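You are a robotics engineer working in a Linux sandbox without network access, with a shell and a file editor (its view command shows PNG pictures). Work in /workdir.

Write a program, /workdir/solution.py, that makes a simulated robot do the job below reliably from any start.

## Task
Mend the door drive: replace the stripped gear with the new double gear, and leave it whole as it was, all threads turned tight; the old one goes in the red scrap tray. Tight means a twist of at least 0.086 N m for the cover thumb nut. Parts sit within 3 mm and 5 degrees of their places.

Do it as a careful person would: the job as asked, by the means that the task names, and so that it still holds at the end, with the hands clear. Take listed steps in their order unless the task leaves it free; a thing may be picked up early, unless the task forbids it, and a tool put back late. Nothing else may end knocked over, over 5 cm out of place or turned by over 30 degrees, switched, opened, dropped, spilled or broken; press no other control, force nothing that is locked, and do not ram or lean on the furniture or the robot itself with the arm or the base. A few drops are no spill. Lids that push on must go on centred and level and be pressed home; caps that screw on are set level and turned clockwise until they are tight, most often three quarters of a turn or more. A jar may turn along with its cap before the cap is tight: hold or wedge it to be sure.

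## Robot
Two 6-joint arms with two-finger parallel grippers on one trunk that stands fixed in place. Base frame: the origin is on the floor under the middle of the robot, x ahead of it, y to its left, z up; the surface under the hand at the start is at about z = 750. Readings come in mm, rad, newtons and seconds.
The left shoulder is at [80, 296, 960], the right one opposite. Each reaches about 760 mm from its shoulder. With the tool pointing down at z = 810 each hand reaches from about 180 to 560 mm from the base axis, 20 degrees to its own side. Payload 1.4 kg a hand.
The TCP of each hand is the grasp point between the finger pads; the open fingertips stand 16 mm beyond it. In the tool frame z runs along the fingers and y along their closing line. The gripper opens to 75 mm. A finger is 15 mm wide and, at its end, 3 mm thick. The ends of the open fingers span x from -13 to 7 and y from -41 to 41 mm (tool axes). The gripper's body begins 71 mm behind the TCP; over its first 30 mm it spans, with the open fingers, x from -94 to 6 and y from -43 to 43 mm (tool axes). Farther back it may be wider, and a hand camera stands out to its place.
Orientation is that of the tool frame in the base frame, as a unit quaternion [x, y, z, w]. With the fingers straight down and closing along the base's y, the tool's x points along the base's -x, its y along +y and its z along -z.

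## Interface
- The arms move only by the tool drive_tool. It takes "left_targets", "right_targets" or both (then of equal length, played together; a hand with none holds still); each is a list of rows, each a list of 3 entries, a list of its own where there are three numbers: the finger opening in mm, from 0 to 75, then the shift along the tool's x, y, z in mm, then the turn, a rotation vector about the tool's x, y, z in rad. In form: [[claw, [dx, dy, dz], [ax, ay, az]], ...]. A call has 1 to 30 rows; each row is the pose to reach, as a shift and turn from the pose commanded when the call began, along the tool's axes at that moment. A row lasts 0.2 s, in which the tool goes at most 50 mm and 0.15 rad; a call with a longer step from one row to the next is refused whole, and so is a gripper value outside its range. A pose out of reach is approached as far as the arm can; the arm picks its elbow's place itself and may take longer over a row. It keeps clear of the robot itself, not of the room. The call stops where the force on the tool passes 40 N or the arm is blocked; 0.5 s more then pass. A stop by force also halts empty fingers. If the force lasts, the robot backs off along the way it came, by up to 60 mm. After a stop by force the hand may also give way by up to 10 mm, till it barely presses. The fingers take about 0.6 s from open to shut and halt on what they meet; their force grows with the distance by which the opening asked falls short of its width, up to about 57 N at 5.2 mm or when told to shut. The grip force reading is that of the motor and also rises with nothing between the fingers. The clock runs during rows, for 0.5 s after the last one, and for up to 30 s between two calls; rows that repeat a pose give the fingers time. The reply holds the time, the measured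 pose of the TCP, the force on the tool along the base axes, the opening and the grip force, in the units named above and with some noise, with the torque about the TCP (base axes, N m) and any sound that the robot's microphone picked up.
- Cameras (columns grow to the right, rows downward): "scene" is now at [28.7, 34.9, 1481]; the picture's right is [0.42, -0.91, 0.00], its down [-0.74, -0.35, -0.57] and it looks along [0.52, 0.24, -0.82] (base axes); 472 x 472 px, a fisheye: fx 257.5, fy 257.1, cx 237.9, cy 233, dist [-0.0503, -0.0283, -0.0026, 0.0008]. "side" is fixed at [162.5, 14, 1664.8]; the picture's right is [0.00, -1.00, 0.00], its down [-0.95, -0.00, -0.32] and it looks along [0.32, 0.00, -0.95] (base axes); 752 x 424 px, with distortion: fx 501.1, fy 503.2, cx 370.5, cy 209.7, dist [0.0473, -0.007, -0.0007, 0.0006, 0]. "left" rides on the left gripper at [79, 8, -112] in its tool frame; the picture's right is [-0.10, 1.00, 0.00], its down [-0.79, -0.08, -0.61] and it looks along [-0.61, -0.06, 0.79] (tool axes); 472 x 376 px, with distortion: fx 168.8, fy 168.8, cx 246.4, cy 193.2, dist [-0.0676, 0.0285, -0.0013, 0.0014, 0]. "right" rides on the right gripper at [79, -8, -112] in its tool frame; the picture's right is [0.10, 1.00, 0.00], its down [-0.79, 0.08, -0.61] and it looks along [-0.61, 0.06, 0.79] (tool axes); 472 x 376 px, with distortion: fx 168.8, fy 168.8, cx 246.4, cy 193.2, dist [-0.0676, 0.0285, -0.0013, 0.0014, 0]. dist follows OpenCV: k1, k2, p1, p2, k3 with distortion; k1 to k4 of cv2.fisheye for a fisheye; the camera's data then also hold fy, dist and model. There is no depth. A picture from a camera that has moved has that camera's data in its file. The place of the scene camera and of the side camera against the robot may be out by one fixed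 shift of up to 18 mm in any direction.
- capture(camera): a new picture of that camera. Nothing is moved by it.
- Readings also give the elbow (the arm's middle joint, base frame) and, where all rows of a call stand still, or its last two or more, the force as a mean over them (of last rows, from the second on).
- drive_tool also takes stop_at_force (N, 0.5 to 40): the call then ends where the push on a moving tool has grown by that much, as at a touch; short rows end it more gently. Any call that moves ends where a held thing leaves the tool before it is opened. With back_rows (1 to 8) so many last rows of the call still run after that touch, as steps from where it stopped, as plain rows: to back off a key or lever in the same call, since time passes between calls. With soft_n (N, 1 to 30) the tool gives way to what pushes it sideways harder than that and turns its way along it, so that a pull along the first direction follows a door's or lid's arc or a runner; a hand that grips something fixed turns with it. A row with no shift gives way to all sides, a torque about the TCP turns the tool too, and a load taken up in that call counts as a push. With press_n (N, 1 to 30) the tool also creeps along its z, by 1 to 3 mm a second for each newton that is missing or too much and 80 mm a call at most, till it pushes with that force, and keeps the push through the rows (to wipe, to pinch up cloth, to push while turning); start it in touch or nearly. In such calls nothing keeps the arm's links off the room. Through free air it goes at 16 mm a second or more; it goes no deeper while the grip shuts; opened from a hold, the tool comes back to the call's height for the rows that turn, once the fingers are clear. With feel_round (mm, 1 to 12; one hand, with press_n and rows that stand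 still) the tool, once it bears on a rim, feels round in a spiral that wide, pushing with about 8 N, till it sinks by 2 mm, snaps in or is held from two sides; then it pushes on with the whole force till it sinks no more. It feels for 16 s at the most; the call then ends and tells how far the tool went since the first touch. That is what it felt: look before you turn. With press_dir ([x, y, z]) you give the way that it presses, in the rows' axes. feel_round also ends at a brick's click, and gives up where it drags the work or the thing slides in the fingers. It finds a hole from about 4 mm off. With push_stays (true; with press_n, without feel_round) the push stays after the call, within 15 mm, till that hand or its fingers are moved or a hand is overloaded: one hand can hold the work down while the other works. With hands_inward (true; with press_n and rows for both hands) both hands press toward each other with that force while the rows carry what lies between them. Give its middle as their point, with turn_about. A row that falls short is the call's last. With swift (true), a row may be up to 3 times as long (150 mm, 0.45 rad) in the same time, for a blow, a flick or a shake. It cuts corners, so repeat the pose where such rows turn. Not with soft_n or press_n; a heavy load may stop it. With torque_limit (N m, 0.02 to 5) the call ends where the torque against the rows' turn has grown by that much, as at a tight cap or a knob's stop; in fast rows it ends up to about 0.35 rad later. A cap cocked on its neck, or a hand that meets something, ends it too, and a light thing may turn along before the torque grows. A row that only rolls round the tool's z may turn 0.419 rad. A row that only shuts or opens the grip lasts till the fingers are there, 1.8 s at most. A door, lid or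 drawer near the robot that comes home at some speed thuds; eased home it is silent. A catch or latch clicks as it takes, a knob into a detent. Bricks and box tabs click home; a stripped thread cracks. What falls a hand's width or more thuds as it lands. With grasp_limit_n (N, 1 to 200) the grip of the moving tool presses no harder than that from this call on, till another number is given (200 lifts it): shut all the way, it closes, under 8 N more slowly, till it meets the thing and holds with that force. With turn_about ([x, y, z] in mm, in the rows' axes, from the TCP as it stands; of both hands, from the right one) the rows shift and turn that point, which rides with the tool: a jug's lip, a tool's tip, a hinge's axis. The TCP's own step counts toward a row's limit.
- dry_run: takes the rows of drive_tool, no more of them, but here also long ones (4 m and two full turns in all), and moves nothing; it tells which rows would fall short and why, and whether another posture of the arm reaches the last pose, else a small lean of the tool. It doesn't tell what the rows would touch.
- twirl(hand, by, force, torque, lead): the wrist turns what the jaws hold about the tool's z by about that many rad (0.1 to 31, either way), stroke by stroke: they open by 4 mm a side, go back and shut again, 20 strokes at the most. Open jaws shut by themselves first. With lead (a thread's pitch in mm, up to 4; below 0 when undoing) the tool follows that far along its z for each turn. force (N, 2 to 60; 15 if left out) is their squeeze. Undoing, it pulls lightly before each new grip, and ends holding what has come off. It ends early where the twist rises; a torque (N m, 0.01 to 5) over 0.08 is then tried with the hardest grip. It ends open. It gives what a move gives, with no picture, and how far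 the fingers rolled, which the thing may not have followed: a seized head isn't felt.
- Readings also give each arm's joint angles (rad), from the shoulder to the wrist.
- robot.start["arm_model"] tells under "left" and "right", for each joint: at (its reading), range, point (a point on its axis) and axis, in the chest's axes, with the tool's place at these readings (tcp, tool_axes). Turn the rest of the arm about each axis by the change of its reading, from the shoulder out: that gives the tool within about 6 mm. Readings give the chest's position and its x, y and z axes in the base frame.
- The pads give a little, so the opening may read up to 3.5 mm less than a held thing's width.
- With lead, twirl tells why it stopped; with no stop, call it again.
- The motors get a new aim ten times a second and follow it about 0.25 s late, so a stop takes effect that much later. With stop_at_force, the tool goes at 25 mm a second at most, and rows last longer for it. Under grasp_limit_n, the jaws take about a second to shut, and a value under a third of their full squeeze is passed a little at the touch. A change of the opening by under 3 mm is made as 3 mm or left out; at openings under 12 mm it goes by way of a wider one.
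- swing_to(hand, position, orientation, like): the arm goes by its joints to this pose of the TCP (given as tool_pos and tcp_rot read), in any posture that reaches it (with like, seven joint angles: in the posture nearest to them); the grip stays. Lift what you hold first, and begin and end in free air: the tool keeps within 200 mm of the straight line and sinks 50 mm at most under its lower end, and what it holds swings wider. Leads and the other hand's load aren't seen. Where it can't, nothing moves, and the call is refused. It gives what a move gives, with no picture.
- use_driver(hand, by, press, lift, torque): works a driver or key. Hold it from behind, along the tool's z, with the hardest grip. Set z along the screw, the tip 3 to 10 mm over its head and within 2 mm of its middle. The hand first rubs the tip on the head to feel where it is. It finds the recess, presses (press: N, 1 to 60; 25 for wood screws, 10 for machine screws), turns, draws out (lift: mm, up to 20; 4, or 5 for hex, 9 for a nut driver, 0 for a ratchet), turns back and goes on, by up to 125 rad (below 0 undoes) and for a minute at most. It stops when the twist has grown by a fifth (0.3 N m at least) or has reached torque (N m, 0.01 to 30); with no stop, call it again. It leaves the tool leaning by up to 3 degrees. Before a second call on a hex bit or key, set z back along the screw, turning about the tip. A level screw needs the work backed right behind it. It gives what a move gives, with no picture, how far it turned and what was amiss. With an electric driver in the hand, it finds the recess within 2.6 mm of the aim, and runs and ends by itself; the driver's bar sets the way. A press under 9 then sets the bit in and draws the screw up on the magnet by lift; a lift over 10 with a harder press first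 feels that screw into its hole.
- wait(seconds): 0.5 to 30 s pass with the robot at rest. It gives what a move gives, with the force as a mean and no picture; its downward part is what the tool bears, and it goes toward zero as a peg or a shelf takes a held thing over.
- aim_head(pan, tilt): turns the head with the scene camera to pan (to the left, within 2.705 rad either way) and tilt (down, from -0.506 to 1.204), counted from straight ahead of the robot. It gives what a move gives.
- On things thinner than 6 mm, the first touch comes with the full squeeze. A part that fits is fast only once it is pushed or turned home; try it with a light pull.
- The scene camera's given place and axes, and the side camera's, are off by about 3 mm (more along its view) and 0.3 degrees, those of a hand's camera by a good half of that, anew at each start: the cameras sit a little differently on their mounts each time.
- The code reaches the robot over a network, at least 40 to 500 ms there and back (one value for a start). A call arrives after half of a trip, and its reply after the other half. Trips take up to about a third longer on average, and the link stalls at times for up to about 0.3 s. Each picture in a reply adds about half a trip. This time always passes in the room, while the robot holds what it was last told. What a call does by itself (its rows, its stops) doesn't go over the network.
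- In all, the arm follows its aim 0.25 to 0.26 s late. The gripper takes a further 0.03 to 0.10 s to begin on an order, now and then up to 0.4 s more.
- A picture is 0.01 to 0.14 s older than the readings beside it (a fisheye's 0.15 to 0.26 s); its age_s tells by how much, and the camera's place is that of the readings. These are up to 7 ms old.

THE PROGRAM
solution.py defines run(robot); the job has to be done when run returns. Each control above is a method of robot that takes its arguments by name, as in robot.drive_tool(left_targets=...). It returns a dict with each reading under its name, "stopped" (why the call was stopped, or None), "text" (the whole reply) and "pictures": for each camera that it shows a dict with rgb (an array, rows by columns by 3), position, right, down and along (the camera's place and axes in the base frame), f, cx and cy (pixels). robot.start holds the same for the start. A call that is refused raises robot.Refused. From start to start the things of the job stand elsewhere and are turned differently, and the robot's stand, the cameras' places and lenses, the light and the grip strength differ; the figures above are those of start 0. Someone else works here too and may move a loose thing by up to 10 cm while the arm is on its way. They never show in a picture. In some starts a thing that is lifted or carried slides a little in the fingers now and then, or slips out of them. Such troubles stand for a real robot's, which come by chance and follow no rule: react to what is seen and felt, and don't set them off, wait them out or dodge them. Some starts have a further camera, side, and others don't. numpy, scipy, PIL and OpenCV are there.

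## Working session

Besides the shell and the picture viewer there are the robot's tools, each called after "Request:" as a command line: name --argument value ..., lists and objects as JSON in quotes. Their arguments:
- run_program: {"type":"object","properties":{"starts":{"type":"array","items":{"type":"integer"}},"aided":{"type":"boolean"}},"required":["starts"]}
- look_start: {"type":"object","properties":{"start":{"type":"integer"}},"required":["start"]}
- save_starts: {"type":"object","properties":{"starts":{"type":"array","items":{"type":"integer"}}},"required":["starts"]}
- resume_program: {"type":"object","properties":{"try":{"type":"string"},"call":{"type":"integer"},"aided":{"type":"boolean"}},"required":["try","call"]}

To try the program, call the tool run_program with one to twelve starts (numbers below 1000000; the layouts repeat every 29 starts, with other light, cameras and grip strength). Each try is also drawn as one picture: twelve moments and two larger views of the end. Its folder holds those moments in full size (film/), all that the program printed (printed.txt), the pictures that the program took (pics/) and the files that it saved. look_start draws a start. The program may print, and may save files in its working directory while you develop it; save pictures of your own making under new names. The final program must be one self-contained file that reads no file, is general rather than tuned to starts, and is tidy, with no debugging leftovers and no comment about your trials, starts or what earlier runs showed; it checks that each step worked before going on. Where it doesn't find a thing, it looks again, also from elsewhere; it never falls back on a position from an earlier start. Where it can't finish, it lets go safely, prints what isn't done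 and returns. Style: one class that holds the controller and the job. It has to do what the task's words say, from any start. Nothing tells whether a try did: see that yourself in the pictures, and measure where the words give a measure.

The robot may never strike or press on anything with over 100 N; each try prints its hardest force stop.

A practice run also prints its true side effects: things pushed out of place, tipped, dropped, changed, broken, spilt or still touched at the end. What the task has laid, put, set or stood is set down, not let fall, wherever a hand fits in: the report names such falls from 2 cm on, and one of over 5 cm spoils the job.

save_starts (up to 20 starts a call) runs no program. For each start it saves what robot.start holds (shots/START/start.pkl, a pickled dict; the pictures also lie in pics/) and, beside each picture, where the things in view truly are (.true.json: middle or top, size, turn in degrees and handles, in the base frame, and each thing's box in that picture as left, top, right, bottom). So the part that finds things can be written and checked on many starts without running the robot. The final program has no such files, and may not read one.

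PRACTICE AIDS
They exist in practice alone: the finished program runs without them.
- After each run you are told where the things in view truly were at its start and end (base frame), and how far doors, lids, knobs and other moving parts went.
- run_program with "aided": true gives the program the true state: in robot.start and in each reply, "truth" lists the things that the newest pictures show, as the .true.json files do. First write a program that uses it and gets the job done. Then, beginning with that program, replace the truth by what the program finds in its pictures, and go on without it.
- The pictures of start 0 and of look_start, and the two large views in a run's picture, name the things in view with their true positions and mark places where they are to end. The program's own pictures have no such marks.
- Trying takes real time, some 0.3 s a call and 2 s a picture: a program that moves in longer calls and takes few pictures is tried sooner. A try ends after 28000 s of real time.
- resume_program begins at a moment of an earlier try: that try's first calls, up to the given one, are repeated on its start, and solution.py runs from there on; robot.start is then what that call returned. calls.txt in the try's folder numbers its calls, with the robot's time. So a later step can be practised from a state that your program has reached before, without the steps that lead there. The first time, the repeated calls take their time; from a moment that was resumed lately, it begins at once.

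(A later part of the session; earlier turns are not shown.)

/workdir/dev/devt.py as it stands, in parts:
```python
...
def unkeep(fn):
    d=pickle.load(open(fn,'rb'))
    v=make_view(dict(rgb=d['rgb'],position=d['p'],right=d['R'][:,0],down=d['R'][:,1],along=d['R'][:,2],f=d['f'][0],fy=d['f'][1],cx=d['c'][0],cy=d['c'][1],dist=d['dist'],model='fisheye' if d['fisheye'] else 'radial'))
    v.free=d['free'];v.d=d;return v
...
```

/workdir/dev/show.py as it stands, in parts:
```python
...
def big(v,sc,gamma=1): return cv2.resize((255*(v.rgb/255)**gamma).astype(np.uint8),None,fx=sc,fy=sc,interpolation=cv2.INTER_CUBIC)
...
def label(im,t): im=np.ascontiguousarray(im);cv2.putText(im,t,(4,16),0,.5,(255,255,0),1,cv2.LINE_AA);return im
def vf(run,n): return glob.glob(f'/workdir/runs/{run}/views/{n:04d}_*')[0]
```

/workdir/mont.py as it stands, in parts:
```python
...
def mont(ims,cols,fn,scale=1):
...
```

```bash
cd /workdir; ls; ls dev runs; wc -l dev/*.py; cat dev/core.py
```

```text
an1.py
an10.py
an2.py
an3.py
an4.py
an5.py
an6.py
an7.py
an8.py
an9.py
bun1.pkl
bun1.py
cam.py
col.py
dev
feas.py
feas2.py
fit0.py
fit1.py
kin.py
mont.py
pics
runs
shots
solution.py
start0
t1.py
tab.py
v
dev:
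__pycache__
core.py
core_old.py
devt.py
exp.py
show.py

runs:
003_start3
004_start0
004_start3
005_start3
006_start3
007_start3
008_start3
009_start3
010_start3
011_start0
011_start3
011_start5
011_start8
  441 dev/core.py
  405 dev/core_old.py
   38 dev/devt.py
   35 dev/exp.py
   18 dev/show.py
  937 total
from types import SimpleNamespace

import cv2
import numpy as np
from scipy.spatial.transform import Rotation

UP = np.array([0.0, 0.0, 1.0])
LEAN = np.radians(14)
JOINTS = [0, 1, 3, 4, 5, 6]
JOINT_FRICTION = np.array([0.005, 0.017, 0.011, 0.009, 0.006, 0.007])


def block(x, y, low, high):
    return np.array([[i * x, j * y, z] for i in (-1, 1) for j in (-1, 1) for z in (low, high)], float)


def drum(radius, low, high):
    return np.array([[radius * np.cos(a), radius * np.sin(a), z]
                     for a in np.arange(24) * np.pi / 12 for z in (low, high)])


SHAPES = {
    "board": [block(300, 128, -0.01, 0) - [0, 30, 0]],
    "drive": [block(85.8, 42, 0, 8.7), block(68, 27, 8, 32), block(63.5, 22.5, 32, 35.3)],
    "works": [drum(20, 36, 62) - [25, 0, 0], drum(18, 36, 62), drum(3, 36, 77), block(10, 10, 8, 32) - [45, 33, 0]],
    "tray": [block(48, 43, 0, 18)],
    "cover": [block(68, 27, 0, 33.5)],
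    "nut": [drum(8.8, 0, 13)],
    "output gear": [drum(16.8, 0, 5), drum(6, 5, 18)],
    "old gear": [drum(18.8, 0, 5), drum(7.5, 5, 12), drum(6, 12, 25)],
    "new gear": [drum(18.8, 0, 5), drum(7.5, 5, 12), drum(6, 12, 25)],
}


def turn(vector):
    return cv2.Rodrigues(np.asarray(vector, float))[0]


def turn_of(matrix):
    return Rotation.from_matrix(matrix).as_rotvec()


def hand_axes(heading, lean=LEAN):
    """Tool axes with the camera looking along `heading` and the fingers leaning that way."""
    return turn([0, 0, heading]) @ turn([0, -lean, 0]) @ np.diag([-1.0, 1.0, -1.0])


# ---------------------------------------------------------------- kinematics

def forward(arm, q):
    """Tool position, tool axes and Jacobian at the joint angles q."""
    R, t, points, axes = np.eye(3), np.zeros(3), [], []
    for point, axis, angle in zip(arm.points, arm.axes, q - arm.zero):
        points.append(R @ point + t)
        axes.append(R @ axis)
        Q = turn(axis * angle)
        t, R = t + R @ (point - Q @ point), R @ Q
    p = R @ arm.tcp + t
    return p, R @ arm.tool, np.hstack([np.cross(axes, p - np.array(points)), axes]).T


def inverse(arm, p, R, q):
    """Joint angles near q that give the pose, and by how many mm they miss it."""
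    q, weight = np.array(q, float), np.array([1, 1, 1, 200, 200, 200.0])
    for _ in range(40):
        at, axes, J = forward(arm, q)
        miss = np.r_[p - at, turn_of(R @ axes.T)] * weight
        if np.abs(miss).max() < 0.01:
            break
        J = J * weight[:, None]
        step = np.linalg.solve(J.T @ J + 4 * np.eye(6), J.T @ miss)
        q = np.clip(q + step * min(1, 0.3 / np.abs(step).max()), arm.limits[:, 0], arm.limits[:, 1])
    return q, np.abs(miss).max()


# ---------------------------------------------------------------- pictures

def make_view(picture):
    rgb = picture["rgb"].astype(np.float32)
    soft = cv2.GaussianBlur(rgb, (0, 0), 0.8) + 6
    log = np.log(soft)
    gr, gb = log[..., 1] - log[..., 0], log[..., 1] - log[..., 2]
    green = np.minimum.reduce([(gr - 0.1) / 0.15, gb / 0.1, (0.8 - gr) / 0.15, (soft[..., 1] - 40) / 20])
    blue = np.minimum((gr - gb - 0.25) / 0.2, (0.02 - gb) / 0.1)
    excess = rgb @ np.float32([-0.62, 1, -0.38])
    axes = np.array([picture["right"], picture["down"], picture["along"]]).T
    return SimpleNamespace(
        rgb=rgb, soft=soft, gr=gr, gb=gb, green=(green.clip(0, 1), excess), grey=(1 - green.clip(0, 1), -excess),
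        blue=(blue.clip(0, 1), rgb[..., 2] - rgb[..., 1]),
        free=np.ones(rgb.shape[:2], np.uint8),
        p=np.array(picture["position"], float), R=Rotation.from_matrix(axes).as_matrix(),
        f=np.array([picture["f"], picture.get("fy", picture["f"])]), c=np.array([picture["cx"], picture["cy"]]),
        dist=np.array(picture.get("dist", np.zeros(5)), float), fisheye=picture.get("model") == "fisheye")


def project(view, points):
    X, k = (np.asarray(points, float) - view.p) @ view.R, view.dist
    if view.fisheye:
        r = np.hypot(X[..., 0], X[..., 1]) + 1e-9
        a = np.arctan2(r, X[..., 2])
        gain = a * (1 + k[0] * a ** 2 + k[1] * a ** 4 + k[2] * a ** 6 + k[3] * a ** 8) / r
        u, unseen = X[..., :2] * gain[..., None], a > 1.3
    else:
        z = np.maximum(X[..., 2], 1e-3)
        x, y = X[..., 0] / z, X[..., 1] / z
        r2 = x * x + y * y
        gain = 1 + r2 * (k[0] + r2 * (k[1] + r2 * k[4]))
        u = np.stack([x * gain + 2 * k[2] * x * y + k[3] * (r2 + 2 * x * x),
                      y * gain + k[2] * (r2 + 2 * y * y) + 2 * k[3] * x * y], -1)
        unseen = r2 > 4
    return np.where(unseen[..., None], 20.0, u) * view.f + view.c


def rays(view, pixels):
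    pixels = np.asarray(pixels, float)
    K = np.array([[view.f[0], 0, view.c[0]], [0, view.f[1], view.c[1]], [0, 0, 1]])
    flat = pixels.reshape(-1, 1, 2)
    if view.fisheye:
        plane = cv2.fisheye.undistortPoints(flat, K, view.dist)
    else:
        plane = cv2.undistortPointsIter(flat, K, view.dist, None, None, (3, 30, 1e-8))
    d = np.concatenate([plane.reshape(pixels.shape), np.ones(pixels.shape[:-1] + (1,))], -1) @ view.R.T
    return d / np.linalg.norm(d, axis=-1, keepdims=True)


def on_plane(view, pixels, z):
    d = rays(view, pixels)
    return view.p + d * ((z - view.p[2]) / d[..., 2])[..., None]


def sample(image, pixels):
    grid = pixels.reshape(len(pixels), -1, 2).astype(np.float32)
    values = cv2.remap(image, grid[..., 0], grid[..., 1], cv2.INTER_CUBIC, borderMode=cv2.BORDER_REPLICATE)
    return values.reshape(pixels.shape[:-1] + image.shape[2:])


def in_sight(view, pixels):
    h, w = view.free.shape
    i = np.clip(pixels.round().astype(int), 0, [w - 1, h - 1])
    return (pixels > 3).all(-1) & (pixels < [w - 4, h - 4]).all(-1) & (view.free[i[..., 1], i[..., 0]] > 0)


def mask_out(view, points):
    pixels = project(view, points)
    pixels = pixels[np.abs(pixels).max(1) < 2000]
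    if len(pixels) > 2:
        cv2.fillConvexPoly(view.free, cv2.convexHull(pixels.round().astype(np.int32)), 0)


def shadow(eye, points):
    """Where the points appear on the plane z = 0, as seen from `eye`."""
    return eye[:2] + (points[:, :2] - eye[:2]) * eye[2] / np.maximum(eye[2] - points[:, 2:], 1)


def hull(eye, solid):
    """The corners of a convex solid that make up its outline, anticlockwise."""
    return solid[cv2.convexHull(shadow(eye, solid).astype(np.float32), returnPoints=False)[:, 0]]


def clearance(eye, points, solid):
    """How far outside the solid's outline the points appear."""
    corners = shadow(eye, hull(eye, solid))
    sides = np.roll(corners, -1, 0) - corners
    normals = sides[:, ::-1] * [1, -1] / (np.linalg.norm(sides, axis=1, keepdims=True) + 1e-9)
    return (shadow(eye, points) @ normals.T - (corners * normals).sum(1)).max(1)


def outline(eye, solids, others, step):
    """Points and tangents along the outline of some solids, where no other solid is in line with it."""
    parts = []
    for solid in solids:
        corners = hull(eye, solid)
        corners = np.vstack([corners, corners[:1]])
        run = np.r_[0, np.cumsum(np.linalg.norm(np.diff(shadow(eye, corners), axis=0), axis=1))]
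        at = np.arange(step / 2, run[-1], step)
        a, b = (np.column_stack([np.interp(at + s, run, column) for column in corners.T]) for s in (-0.2, 0.2))
        keep = np.ones(len(at), bool)
        for other in solids + others:
            if other is not solid:
                keep &= clearance(eye, a, other) > (3 if any(other is o for o in others) else 1)
        parts.append(np.stack([(a + b) / 2, b - a], 1)[keep])
    return np.concatenate(parts)


def edge_frames(view, edges):
    u = project(view, edges[:, 0])
    t = project(view, edges[:, 0] + edges[:, 1]) - u
    t /= np.linalg.norm(t, axis=1, keepdims=True) + 1e-9
    return u, t, t[:, ::-1] * [-1, 1]


def find_edges(view, edges, colour, reach):
    """Where the colour falls off across each model edge: point, normal, found."""
    inside, linear = getattr(view, colour)
    u, t, n = edge_frames(view, edges)
    s = np.arange(-reach - 1.5, reach + 1.51, 0.5)
    profile = sample(inside, u[:, None] + s[:, None] * n[:, None])
    fall, s = profile[:, :-6] - profile[:, 6:], s[3:-3]
    best = np.argmax(fall * (1 - 0.3 * np.abs(s) / reach), 1)
    found = (fall[np.arange(len(u)), best] > 0.45) & in_sight(view, u)
    e, s = u + s[best, None] * n, np.arange(-2.5, 2.51, 0.5)
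    for _ in range(3):
        line = e[:, None] + s[:, None] * n[:, None]
        profile = sum(sample(linear, line + k * t[:, None]) for k in (-1, 0, 1)) / 3
        slope = np.maximum(-np.diff(profile), 0) ** 2 + 1e-9
        e = e + (slope @ (s[1:] - 0.25) / slope.sum(1))[:, None] * n
    return e, n, found & (profile[:, :2].mean(1) - profile[:, -2:].mean(1) > 8) & in_sight(view, e)


def fit(residual, x, steps, stiffness, scale, rounds=4):
    """Robust Gauss-Newton fit from x, drawn towards zero; gives the solution, its residuals and its covariance."""
    stiffness = np.diag(stiffness)
    for _ in range(rounds):
        r = residual(x)
        J = np.array([(residual(x + d) - r) / d.sum() for d in np.diag(steps)]).T
        w = 1 / (1 + (r / scale) ** 2)
        H = J.T @ (J * w[:, None]) + stiffness
        x = x - np.linalg.solve(H, J.T @ (w * r) + stiffness @ x)
    return x, residual(x), np.linalg.inv(H)


def placed(thing):
    return [solid @ thing.R.T + thing.p for solid in thing.shape]


def make_thing(name, p, R=None):
    return SimpleNamespace(name=name, shape=SHAPES[name], p=np.array(p, float), R=np.eye(3) if R is None else R)


def landmarks(view, things):
    """Outlines of the board and the drive where they are in sight, each with the colour inside it."""
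    marks = []
    for name, step, colour in (("board", 8, "green"), ("drive", 3.5, "grey")):
        others = [solid for thing in things.values() if thing.name not in (name, "board") for solid in placed(thing)]
        marks.append((outline(view.p, placed(things[name]), others, step), colour))
    return marks


def aim_roughly(view, things, span=0.15):
    """Turn the view until the landmarks lie about on their outlines."""
    sides = []
    for edges, colour in landmarks(view, things):
        u, _, n = edge_frames(view, edges)
        near = (np.abs(u - view.c) < 300).all(1)
        if near.any():
            pair = view.p + 100 * rays(view, np.stack([u - 4 * n, u + 4 * n], 1)[near])
            sides.append((pair, cv2.GaussianBlur(getattr(view, colour)[0], (0, 0), 2)))
    start, best = view.R, (-1, view.R)
    steps = np.arange(-span, span + 0.01, 0.03)
    for vector in np.stack(np.meshgrid(steps, steps, [-0.05, 0, 0.05]), -1).reshape(-1, 3):
        view.R, score = start @ turn(vector), 0
        for pair, inside in sides:
            u = project(view, pair)
            i = u[in_sight(view, u).all(1)].round().astype(int)
            score += (inside[i[:, 0, 1], i[:, 0, 0]] - inside[i[:, 1, 1], i[:, 1, 0]]).sum()
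        if score > best[0]:
            best = score, view.R
    view.R = best[1]


def locate_view(view, things, stages=((12, 4), (7, 2), (4, 1), (2, 0.4), (2, 0.3))):
    """Fit the view's pose to the landmarks; gives the share of them that agree and the board's shift."""
    p, R, x = view.p, view.R, np.zeros(9)
    for reach, scale in stages:
        found, sought = [], 0
        for edges, colour in landmarks(view, things):
            edges = edges[in_sight(view, project(view, edges[:, 0]))]
            if len(edges):
                e, n, ok = find_edges(view, edges, colour, reach)
                found.append((edges[ok, 0], e[ok], n[ok], np.full(ok.sum(), colour == "green")))
                sought += len(edges)
        if sum(len(f[0]) for f in found) < 25:
            return 0, np.zeros(3)
        points, e, n, on_board = (np.concatenate(part) for part in zip(*found))

        def residual(x):
            view.p, view.R = p + x[:3], turn(x[3:6]) @ R
            moved = np.where(on_board[:, None], points @ turn([0, 0, x[8]]).T + [x[6], x[7], 0], points)
            return ((project(view, moved) - e) * n).sum(1) + np.where(on_board, 0.2, -0.2)

        x, r, view.cov = fit(residual, x, [1e-2] * 3 + [1e-4] * 3 + [1e-2, 1e-2, 1e-4], [0.02] * 3 + [100] * 3 + [3, 3, 3e4], scale)
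    view.dbg = (points, e, n, r, on_board)
    return (np.abs(r) < 0.7).sum() / sought, x[6:]


class Ctl:
    def __init__(self, robot):
        self.robot = robot
        self.origin, self.frame = np.zeros(3), np.eye(3)
        self.things = {}
        self.arms = {hand: self.make_arm(hand) for hand in ("left", "right")}
        self.take_readings(robot.start)
        for arm in self.arms.values():
            arm.sent = arm.read
            arm.aim = arm.q.copy()

    def make_arm(self, hand):
        start = self.robot.start
        model, camera = start["arm_model"][hand], start["pictures"][hand]
        chest, origin = np.array(start["chest axes"]).T, np.array(start["chest position"])
        axes = np.array(model["axis"])[JOINTS] @ chest.T
        tool = Rotation.from_quat(start[hand + "_tcp_rot"]).as_matrix()
        view = make_view(camera)
        zero = np.array(model["at"])[JOINTS]
        limits = np.array(model["range"])[JOINTS]
        limits[2, 0] = 0.35
        return SimpleNamespace(
            name=hand, zero=zero, q=zero, limits=limits,
            points=np.array(model["point"])[JOINTS] @ chest.T + origin,
            axes=axes / np.linalg.norm(axes, axis=1, keepdims=True),
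            tcp=chest @ model["tcp"] + origin,
            tool=Rotation.from_matrix(chest @ np.array(model["tool_axes"]).T).as_matrix(),
            eye=tool.T @ (view.p - start[hand + "_tool_pos"]), eye_axes=tool.T @ view.R,
            offset=np.zeros(6), lead=np.array([-JOINT_FRICTION, JOINT_FRICTION]), claw=75.0, held=None)

    def set_frame(self, origin, yaw):
        """From here on all poses are in the drive's frame."""
        self.origin, self.frame = np.array(origin, float), turn([0, 0, yaw])
        for arm in self.arms.values():
            arm.points, arm.tcp = (arm.points - origin) @ self.frame, (arm.tcp - origin) @ self.frame
            arm.axes, arm.tool = arm.axes @ self.frame, self.frame.T @ arm.tool
            arm.sent = (arm.sent[0] - origin) @ self.frame, self.frame.T @ arm.sent[1]
            arm.read = (arm.read[0] - origin) @ self.frame, self.frame.T @ arm.read[1]

    def take_readings(self, reply):
        self.reply = reply
        for hand, arm in self.arms.items():
            arm.read = ((reply[hand + "_tool_pos"] - self.origin) @ self.frame,
                        self.frame.T @ Rotation.from_quat(reply[hand + "_tcp_rot"]).as_matrix())
            arm.q = inverse(arm, *arm.read, np.array(reply[hand + "_joint angles"])[JOINTS])[0]
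            arm.opening = reply[hand + "_opening"]

    def pose(self, arm):
        """Where the tool truly is, by the joint readings and the last picture."""
        return forward(arm, arm.q + arm.offset)[:2]

    def send(self, arm, aims, **options):
        """Play joint aims as rows; gives why the call stopped, or None."""
        p0, R0 = arm.sent
        poses = [forward(arm, aim)[:2] for aim in aims]
        rows = [[arm.claw, (R0.T @ (p - p0)).tolist(), turn_of(R0.T @ R).tolist()] for p, R in poses]
        reply = self.robot.drive_tool(**{arm.name + "_targets": rows}, **options)
        self.take_readings(reply)
        if reply["stopped"]:
            arm.sent, arm.aim = arm.read, arm.q.copy()
        else:
            arm.sent, arm.aim = poses[-1], aims[-1]
        return reply["stopped"]

    def follow(self, arm, poses, learn=True, **options):
        """Take the tool through true poses, leading each joint by its friction."""
        before = arm.q.copy()
        q, aim, aims, way = arm.q, arm.aim, [], np.zeros(6)
        for p, R in poses:
            goal, miss = inverse(arm, p, R, q + arm.offset)
            if miss > 1:
                raise RuntimeError(f"a pose is out of the {arm.name} arm's reach")
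            goal = goal - arm.offset
            moves = np.abs(goal - q) > 0.0007
            way = np.where(moves, np.sign(goal - q), way)
            q = np.where(moves, goal, q)
            last, aim = aim, np.where(moves, q + np.where(way > 0, arm.lead[1], arm.lead[0]), aim)
            (a, A), (b, B) = forward(arm, last)[:2], forward(arm, aim)[:2]
            count = int(max(np.linalg.norm(b - a) / 45, np.linalg.norm(turn_of(B @ A.T)) / 0.147)) + 1
            aims += list(np.linspace(last, aim, count + 1)[1:])
        aims.append(aim)
        for first in range(0, len(aims), 30):
            stopped = self.send(arm, aims[first:first + 30], **options)
            if stopped:
                return stopped
        if learn:
            lead = arm.aim - arm.q
            for j in np.flatnonzero(way):
                side = int(way[j] > 0)
                if (arm.q[j] - before[j]) * way[j] > 0.0007 or (lead[j] - arm.lead[side, j]) * way[j] > 0:
                    change = np.clip(lead[j] - arm.lead[side, j], -0.012, 0.012)
                    arm.lead[side, j] += 0.8 * change
                    arm.lead[1 - side, j] += 0.3 * change
        return None

    def line(self, arm, p, R, speed=25.0):
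        """Poses along a straight way to (p, R), slowing towards its end."""
        a, A = self.pose(arm)
        swing = turn_of(R @ A.T)
        count = int(max(np.linalg.norm(p - a) / speed, np.linalg.norm(swing) / 0.1) * 1.4) + 1
        shares = np.sin(np.linspace(0, np.pi / 2, count + 1)[1:])
        return [(a + s * (p - a), turn(s * swing) @ A) for s in shares]

    def move(self, arm, p, R, within=2.0, speed=25.0, tries=4, **options):
        p = np.asarray(p, float)
        for _ in range(tries):
            stopped = self.follow(arm, self.line(arm, p, R, speed), **options)
            if stopped or np.linalg.norm((self.pose(arm)[0] - p) * [1, 1, 0.6]) < within:
                return stopped

    def grip(self, arm, claw, **options):
        arm.claw = float(claw)
        return self.send(arm, [arm.aim] * 3, **options)

    def snap(self, arm):
        """A hand picture, placed where the readings put it, with the gripper masked out."""
        reply = self.robot.capture(camera=arm.name)
        view = make_view(reply["pictures"][arm.name])
        p, R = self.pose(arm)
        view.p, view.R = p + R @ arm.eye, R @ arm.eye_axes
        half = arm.opening / 2
        finger = np.array([[-14, -3, 19], [9, -3, 19], [-14, 6, 19], [9, 6, 19], [9, -3, -20], [9, 18, -20],
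                           [9, -3, -68], [9, 33, -68], [-70, -3, -68]]) + [0, half, 0]
        for side in (-1, 1):
            mask_out(view, p + (finger * [1, side, 1]) @ R.T)
        view.free[int(project(view, p + R @ [6, 0, -60])[1]):] = 0
        return view

    def carry_along(self, arm):
        if arm.held:
            p, R = self.pose(arm)
            arm.held.p, arm.held.R = p + R @ arm.hold[0], R @ arm.hold[1]

    def look(self, arm, rough=False):
        """A hand picture fitted to the landmarks; corrects what is known of the tool's pose."""
        view = self.snap(arm)
        self.carry_along(arm)
        p, R = view.p, view.R
        share = 0
        if not rough:
            share, shift = locate_view(view, self.things)
        if share < 0.6:
            view.p, view.R = p, R
            aim_roughly(view, self.things)
            share, shift = locate_view(view, self.things)
        view.share, view.shift = share, shift
        if share < 0.45:
            view.p, view.R, view.located = p, R, False
            return view
        view.located = True
        board = self.things["board"]
        board.p, board.R = turn([0, 0, shift[2]]) @ board.p + [*shift[:2], 0], turn([0, 0, shift[2]]) @ board.R
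        tool = view.R @ arm.eye_axes.T
        arm.offset = inverse(arm, view.p - tool @ arm.eye, tool, arm.q + arm.offset)[0] - arm.q
        self.carry_along(arm)
        return view
```

```bash
cd /workdir; cat dev/exp.py; cat dev/devt.py; cat dev/show.py; cat solution.py; cat mont.py; cat t1.py
```

```text
from devt import *
LEAN=np.radians(12);G=np.array([-2,0,10.])
NAMES={'nut':('cover thumb nut',6.5),'cover':('drive cover',17),'output gear':('output gear',9),'old gear':('stripped gear',12.5),'new gear':('double gear',12.5)}
class Exp(Ctl):
    def T(c,name):
        k,h=NAMES[name];return (np.array(c.robot.truth[k]['centre'])-c.origin)@c.frame-[0,0,h]
    def say(c,*a): print(c.robot.n,*a)
    def see(c,tag,name=None,arm=None,**k):
        L=arm or c.arms['left'];a=c.pose(L);v=c.look(L,**k);b=c.pose(L)
        keep(c,v,tag.replace(' ','_'))
        name=name or (L.held.name if L.held else None)
        s=''
        if name and NAMES[name][0] in c.robot.truth:
            t=c.robot.truth[NAMES[name][0]];s=f'{name} est {c.things[name].p} true {c.T(name)} yaw {t["yaw"]} tilt {t["tilt"]}'
        c.say(tag,'at',b[0],'surp',b[0]-a[0],'sh %.2f'%v.share,'op',L.opening,s,'F',c.reply[L.name+'_contact_force']);return v
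    def at(c,N,h=0,lean=LEAN): R=hand_axes(h,lean);return np.array(N,float)-R@G,R
    def take(c,arm,name):
        p,R=c.pose(arm);t=c.things[name];arm.held=t;arm.hold=(R.T@(t.p-p),R.T@t.R)
    def carry(c,arm,p,Rt=None):
        Rt=arm.held.R if Rt is None else Rt
        yaw=np.arctan2(Rt[1,0],Rt[0,0]);R=turn([0,0,yaw])@arm.hold[1].T
        return np.array(p,float)-R@arm.hold[0],R
    def pick(c,name,height,claw,force,h=0,above=22,lean=LEAN):
        L=c.arms['left'];t=c.things[name];N=t.p+[0,0,height];L.claw=float(claw)
        c.move(L,*c.at(N+[0,0,above],h,lean),within=3,tries=1);c.see('above '+name,name)
        c.move(L,*c.at(N+[0,0,above*.4],h,lean),within=3,tries=1,speed=6);c.see('near '+name,name)
        c.move(L,*c.at(N,h,lean),within=1.5,tries=1,speed=5);c.see('at '+name,name)
        c.grip(L,0,grasp_limit_n=force);c.see('grip '+name,name);c.take(L,name)
    def lift(c,dz,step=4):
        L=c.arms['left'];p,R=c.pose(L);c.follow(L,[(p+[0,0,d],R) for d in np.arange(step,dz+.1,step)])
    def put(c,xy,claw,high):
        L=c.arms['left'];t=L.held
        c.move(L,*c.carry(L,[*xy,high]),within=5,tries=1);c.move(L,*c.carry(L,[*xy,15]),within=3,tries=1);c.see('over')
        c.move(L,*c.carry(L,[*xy,-1.5]),within=3,tries=1,speed=5);c.see('down')
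        c.grip(L,claw);L.held=None;t.p=c.T(t.name);p,R=c.pose(L);c.move(L,p+[0,0,high+10],R,within=9,tries=1);c.see('left',t.name)
import pickle,os,numpy as np,time
np.set_printoptions(precision=2,suppress=True,linewidth=200)
from core import *
class Rec:
    """records all calls"""
    def __init__(s,robot): s._r=robot;s.start=robot.start;s.Refused=robot.Refused;s.n=0;s.truth={};s.log=[];s.times=[];s.see(robot.start)
    def see(s,r):
        for t in r.get('truth',[]) or []: s.truth[t['name']]=t
    def __getattr__(s,k):
        f=getattr(s._r,k)
        def g(**a):
            t0=time.time();r=f(**a);s.n+=1;s.see(r);s.times.append((s.n,k,round(time.time()-t0,1),r.get('time_s')));open('times.txt','a').write(str(s.times[-1])+'\n');s.log.append((k,a,{x:y for x,y in r.items() if x not in('pictures',)}))
            if r.get('stopped'): print('   STOP',s.n,r['stopped'])
            for l in r['text'].split('\n'):
                if not l.startswith(('time_s','left_','right_','chest','head','taken','left joints','right joints')): print('   TEXT',s.n,l)
            return r
        return g
def tr(c,*names):
    out=[]
    for n in names:
        t=c.robot.truth.get(n)
        if t and 'centre' in t: out.append(f"{n}: {(np.array(t['centre'])-c.origin)@c.frame} yaw {t.get('yaw')} tilt {t.get('tilt')}")
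    return ' | '.join(out)
def save(c,name):
    d={k:v for k,v in c.__dict__.items() if k not in('robot',)}
    pickle.dump(d,open(f'state_{name}.pkl','wb'));print('SAVED',name,'at call',c.robot.n)
def restore(cls,robot,fn):
    c=cls.__new__(cls);c.__dict__.update(pickle.load(open(fn,'rb')));c.robot=robot;c.take_readings(robot.start);return c
def keep(c,v,tag):
    d={k:getattr(v,k) for k in('p','R','f','c','dist','fisheye')};d['rgb']=v.rgb.astype(np.uint8);d['free']=v.free
    d['truth']=dict(c.robot.truth);d['origin']=c.origin;d['frame']=c.frame;d['opening']={h:a.opening for h,a in c.arms.items()}
    d['things']={k:(t.p.copy(),t.R.copy()) for k,t in c.things.items()};d['held']={h:a.held and a.held.name for h,a in c.arms.items()};d['eye']={h:(a.eye,a.eye_axes) for h,a in c.arms.items()}
    os.makedirs('views',exist_ok=True);pickle.dump(d,open(f'views/{c.robot.n:04d}_{tag}.pkl','wb'))
def unkeep(fn):
    d=pickle.load(open(fn,'rb'))
    v=make_view(dict(rgb=d['rgb'],position=d['p'],right=d['R'][:,0],down=d['R'][:,1],along=d['R'][:,2],f=d['f'][0],fy=d['f'][1],cx=d['c'][0],cy=d['c'][1],dist=d['dist'],model='fisheye' if d['fisheye'] else 'radial'))
    v.free=d['free'];v.d=d;return v
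def ang(R,R0=np.eye(3)): return np.degrees(turn_of(R@R0.T))
import sys,glob;sys.path.insert(0,'/workdir/dev');sys.path.insert(0,'/workdir')
from devt import *
from mont import mont
def seg(a,b,n=30): return np.linspace(a,b,n)
def rect(x0,x1,y0,y1,z): return [seg([x0,y0,z],[x1,y0,z]),seg([x1,y0,z],[x1,y1,z]),seg([x1,y1,z],[x0,y1,z]),seg([x0,y1,z],[x0,y0,z])]
def circ(c,r,n=40):
    a=np.linspace(0,2*np.pi,n);return np.array(c)+np.c_[r*np.cos(a),r*np.sin(a),0*a]
def big(v,sc,gamma=1): return cv2.resize((255*(v.rgb/255)**gamma).astype(np.uint8),None,fx=sc,fy=sc,interpolation=cv2.INTER_CUBIC)
def draw(v,lines,sc=3,col=(255,0,255),im=None,gamma=1):
    if im is None: im=big(v,sc,gamma)
    for L in lines:
        u=project(v,L);u=u[np.abs(u).max(1)<1500]
        if len(u)>1: cv2.polylines(im,[np.round(((u+.5)*sc-.5)*16).astype(np.int32)],False,col,1,cv2.LINE_AA,4)
    return im
def dots(im,e,sc,col):
    for p in e: cv2.circle(im,tuple(np.round(((p+.5)*sc-.5)*16).astype(int)),20,col,-1,cv2.LINE_AA,4)
def label(im,t): im=np.ascontiguousarray(im);cv2.putText(im,t,(4,16),0,.5,(255,255,0),1,cv2.LINE_AA);return im
def vf(run,n): return glob.glob(f'/workdir/runs/{run}/views/{n:04d}_*')[0]
import sys;sys.path.insert(0,'/workdir/dev')
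from exp import *
def run(robot):
    robot=Rec(robot);c=Exp(robot);L=c.arms['left'];Rr=c.arms['right']
    print(time.time())
    c.move(Rr,[230,-360,960],hand_axes(0,0.1),within=90,speed=45,tries=1)
    t=robot.truth['door drive'];c.set_frame([t['centre'][0],t['centre'][1],758],np.radians(t['yaw']))
    c.things={n:make_thing(n,p) for n,p in (('board',[0,0,0]),('drive',[0,0,0]),('works',[0,0,0]),('tray',[205,62,0]),('cover',[0,0,33]),('nut',[0,0,67]))}
    L.claw=0.
    c.move(L,*c.at([-35,0,115]),within=5,tries=1);c.see('high',rough=True)
    c.move(L,*c.at([-35,0,90]),within=5,tries=1);c.see('low')
    q=inverse(L,*c.at([-35,0,73.5]),L.q+L.offset)[0]-L.offset
    p,R,J=forward(L,q+L.offset);Ji=np.linalg.inv(J);down=-Ji[:,2];print('down',down*1e3,'q',q,J[:3].T)
    F=np.array([.005,.017,.012,.009,.006,.007]);e=np.eye(6);way=np.sign(down)*[0,1,1,1,0,0]
    rng=np.random.default_rng(0);out=[]
    def design(k,a):
        land=a+way*F+4*down
        if k=='A': up=a-way*F-6*down;return [(up+land)/2,up,(up+land)/2,land]
        if k=='B':
            land=land+e[0]*F[0];up=a-way*F-6*down-e[0]*.012;mid=(up+land)/2;mid[0]=land[0];m2=(up+land)/2;m2[0]=land[0]
            return [m2,up,up,mid,land]
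        if k=='C':
            land=land+e[0]*F[0];up=a-way*F-14*down-e[0]*.015;m=lambda s:up+(land-up)*np.array([min(1,1.5*s),s,s,s,s,s])
            return [m(.4)+e[0]*.005,up,m(.45),m(.75),m(.9),land]
        if k=='D':
            land=a+e[1]*(F[1]+.009);up=a-e[1]*(F[1]+.016);return [(up+land)/2,up,(up+land)/2,up+.8*(land-up),land]
    for k in 'ABCD':
        for i in range(11):
            d=rng.uniform(-1.5,1.5,2);lat=d[0]*Ji[:,0]+d[1]*Ji[:,1]
            rows=design(k,q+lat);c.send(L,rows);v=c.look(L);P,R=c.pose(L)
            out.append((k,d,P+R@[0,0,16]-p-R@[0,0,16],L.read[0].copy(),L.q-q,v.share,c.reply['left_contact_force']))
            print(k,d,out[-1][2],(L.q-q)*1e3,'%.2f'%v.share)
    pickle.dump((J,out),open('log.pkl','wb'));print(time.time())
    c.lift(30,10)
import sys,pickle,numpy as np,cv2
def mont(ims,cols,fn,scale=1):
    h=max(i.shape[0] for i in ims);w=max(i.shape[1] for i in ims)
    rows=(len(ims)+cols-1)//cols
    M=np.zeros((rows*h,cols*w,3),np.uint8)
    for k,i in enumerate(ims):
        if i.ndim==2: i=np.dstack([i]*3)
        M[k//cols*h:k//cols*h+i.shape[0],k%cols*w:k%cols*w+i.shape[1]]=i
    if scale!=1: M=cv2.resize(M,None,fx=scale,fy=scale,interpolation=cv2.INTER_CUBIC if scale>1 else cv2.INTER_AREA)
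    cv2.imwrite(fn,M[:,:,::-1])
def st(s): return pickle.load(open(f'shots/{s}/start.pkl','rb'))
import sys;sys.path.insert(0,'dev')
from show import *
def things_of(v):
    t=v.d['truth'];D=lambda n:(np.array(t[n]['centre'])-v.d['origin'])@v.d['frame']
    yaw0=np.arctan2(v.d['frame'][1,0],v.d['frame'][0,0])
    th={n:make_thing(n,[0,0,0]) for n in('board','drive','works')};th['tray']=make_thing('tray',[205,62,0])
    for n,k,h in(('cover','drive cover',17),('nut','cover thumb nut',6.5),('new gear','double gear',12.5)):
        if k in t: th[n]=make_thing(n,D(k)-[0,0,h],turn([0,0,np.radians(t[k]['yaw'])-yaw0]))
    return th
if __name__=='__main__':
  board=None;ims=[]
  for f in sorted(glob.glob('runs/005_start3/views/*'))[-3:]+sorted(glob.glob('runs/007_start3/views/*'))[::3]+sorted(glob.glob('runs/009_start3/views/*')):
    v=unkeep(f);th=things_of(v);p=v.p
    if board: th['board']=board
    board=th['board']
    t0=time.time();sh,x=locate_view(v,th);board.p=board.p+[*x[:2],0];board.R=turn([0,0,x[2]])@board.R
    pts,e,n,r,ob=v.dbg
    print(f[-20:],'%.2f'%sh,v.p,v.p-p,'board',board.p[:2],'%.2f'%ang(board.R)[2],'n',ob.sum(),(~ob).sum(),'mad %.2f %.2f'%(np.median(np.abs(r[ob])),np.median(np.abs(r[~ob]))),'%.2fs'%(time.time()-t0))
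```

View /workdir/start0/pics/000_scene.png

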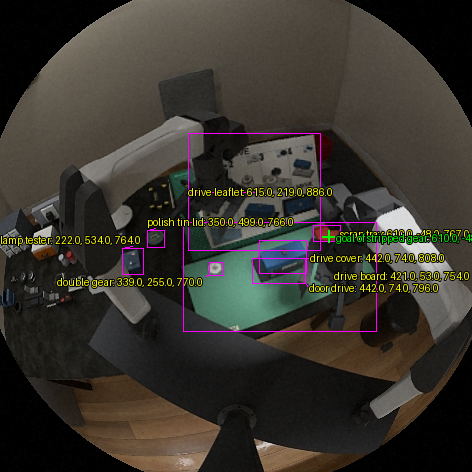

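```bash
cd /workdir; ls runs/009_start3/views runs/010_start3/views; ls runs/007_start3/views | tr '\n' ' '; ls shots/0 shots/0/pics; cat shots/0/pics/000_scene.true.json; ls v | tail -50 | tr '\n' ' '
```

```text
runs/009_start3/views:
0002_nutup.pkl
0004_carry.pkl
0006_over.pkl
0010_left.pkl
0014_abovecover.pkl
0019_abovecover.pkl
0021_atcover.pkl
0023_gripcover.pkl
0025_coverup.pkl
0028_coverover.pkl
0032_leftcover.pkl
0034_in.pkl
0036_in.pkl
0038_in.pkl
0040_in.pkl
0042_in.pkl
0044_in.pkl
0047_in.pkl
0049_in.pkl
0051_in.pkl

runs/010_start3/views:
0001_start.pkl
0005_over.pkl
0007_down.pkl
0010_left.pkl
0013_above_cover.pkl
0015_near_cover.pkl
0017_at_cover.pkl
0019_grip_cover.pkl
0023_over.pkl
0025_down.pkl
0028_left.pkl
0030_open.pkl
0032_above_output_gear.pkl
0034_near_output_gear.pkl
0036_at_output_gear.pkl
0038_grip_output_gear.pkl
0040_up.pkl
0042_ins.pkl
0044_ins_11.pkl
0046_ins_6.pkl
0048_ins_2.pkl
0050_ins_-3.pkl
0052_ins_-7.pkl
0054_deep.pkl
0056_seat.pkl
0058_out.pkl
0060_ins.pkl
0062_ins_11.pkl
0064_ins_6.pkl
0066_ins_2.pkl
0068_ins_-3.pkl
0070_ins_-7.pkl
0072_felt.pkl
0074_out.pkl
0077_over.pkl
0079_down.pkl
0082_left.pkl
0084_one.pkl
0086_above_old_gear.pkl
0088_near_old_gear.pkl
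0090_at_old_gear.pkl
0092_grip_old_gear.pkl
0094_up.pkl
0096_ins.pkl
0098_ins_11.pkl
0100_ins_6.pkl
0102_ins_2.pkl
0104_ins_-3.pkl
0106_ins_-7.pkl
0108_deep.pkl
0110_seat.pkl
0112_out.pkl
0114_ins.pkl
0116_ins_11.pkl
0118_ins_6.pkl
0120_ins_2.pkl
0122_ins_-3.pkl
0124_ins_-7.pkl
0126_felt.pkl
0128_out.pkl
0131_over.pkl
0133_down.pkl
0136_left.pkl
0138_bare.pkl
0140_bare.pkl
0142_bare.pkl
0005_back.pkl 0014_back.pkl 0022_back.pkl 0031_back.pkl 0040_back.pkl 0048_back.pkl 0056_back.pkl 0065_back.pkl 0074_back.pkl 0083_back.pkl 0092_back.pkl 0100_back.pkl 0109_back.pkl 0117_back.pkl 0126_back.pkl 0134_back.pkl shots/0:
pics
start.pkl

shots/0/pics:
000_left.json
000_left.png
000_left.true.json
000_right.json
000_right.png
000_right.true.json
000_scene.json
000_scene.png
000_scene.true.json
000_side.json
000_side.png
000_side.true.json
{"time_s": 0.0, "things": [{"name": "double gear", "centre": [339.0, 255.0, 770.0], "size": [39.0, 39.0, 25.0], "yaw": -95.0, "tilt": 0, "foot_top_z": [758.0, 783.0], "box": [209, 262, 223, 275]}, {"name": "drive cover", "centre": [442.0, 74.0, 808.0], "size": [136.0, 54.0, 34.0], "yaw": -45.0, "tilt": 0, "foot_top_z": [791.0, 825.0], "box": [259, 240, 306, 273]}, {"name": "cover thumb nut", "centre": [442.0, 74.0, 831.0], "size": [18.0, 17.0, 13.0], "yaw": -45.0, "tilt": 0, "foot_top_z": [825.0, 838.0]}, {"name": "red scrap tray", "top": [610.0, -48.0, 762.0], "size": [88.0, 78.0], "yaw": -45.0}, {"name": "drive board", "centre": [421.0, 53.0, 754.0], "size": [600.0, 256.0, 8.0], "yaw": -45.0, "tilt": 0, "foot_top_z": [750.0, 758.0], "box": [183, 222, 376, 331]}, {"name": "door drive", "centre": [442.0, 74.0, 796.0], "size": [172.0, 84.0, 76.0], "yaw": -45.0, "tilt": 0, "foot_top_z": [758.0, 834.0], "box": [252, 258, 305, 283]}, {"name": "drive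 leaflet", "centre": [615.0, 219.0, 886.0], "size": [420.0, 193.0, 265.0], "yaw": -45.0, "tilt": 0, "foot_top_z": [753.0, 1018.0], "box": [188, 133, 320, 250]}, {"name": "polish tin lid", "centre": [350.0, 499.0, 766.0], "size": [64.0, 64.0, 8.0], "yaw": -45.0, "tilt": 0, "foot_top_z": [762.0, 770.0], "box": [147, 230, 164, 247]}, {"name": "polish tin", "centre": [350.0, 499.0, 759.0], "size": [60.0, 60.0, 18.0], "yaw": -45.0, "tilt": 0, "foot_top_z": [750.0, 768.0]}, {"name": "tester switch", "centre": [221.0, 510.0, 777.0], "handles": [[221.0, 510.0, 778.0]], "moves": "slides", "axis": [0.71, -0.7, 0.0], "now": 0.0, "shut_open": [0.0, 12.0]}, {"name": "lamp tester", "centre": [222.0, 534.0, 764.0], "size": [92.0, 73.0, 28.0], "yaw": -45.0, "tilt": 0, "foot_top_z": [750.0, 777.0], "box": [122, 248, 143, 274]}, {"name": "battery lid", "centre": [200.0, 545.0, 773.0], "handles": [[178.0, 522.0, 773.0]], "moves": "turns", "axis": [-0.71, 0.7, 0.0], "pivot": [241.0, 552.0, 773.0], "now": -0.0, "shut_open": [0.0, 115.0]}, {"name": "scrap tray", "centre": [610.0, -48.0, 767.0], "size": [96.0, 86.0, 18.0], "yaw": -45.0, "tilt": 0, "foot_top_z": [758.0, 776.0], "box": [313, 225, 340, 241]}]}a.png b.png 
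```

```bash
cd /workdir; cat > s1.py <<'E'
import sys;sys.path.insert(0,'dev')
from show import *
ims=[label(big(unkeep(vf('010_start3',n)),1),str(n)) for n in (1,13,19,30,38,46,84,92,102,138,140,142)]
mont(ims,4,'v/a.png')
E
python3 s1.py
```

```text
(no output)
```

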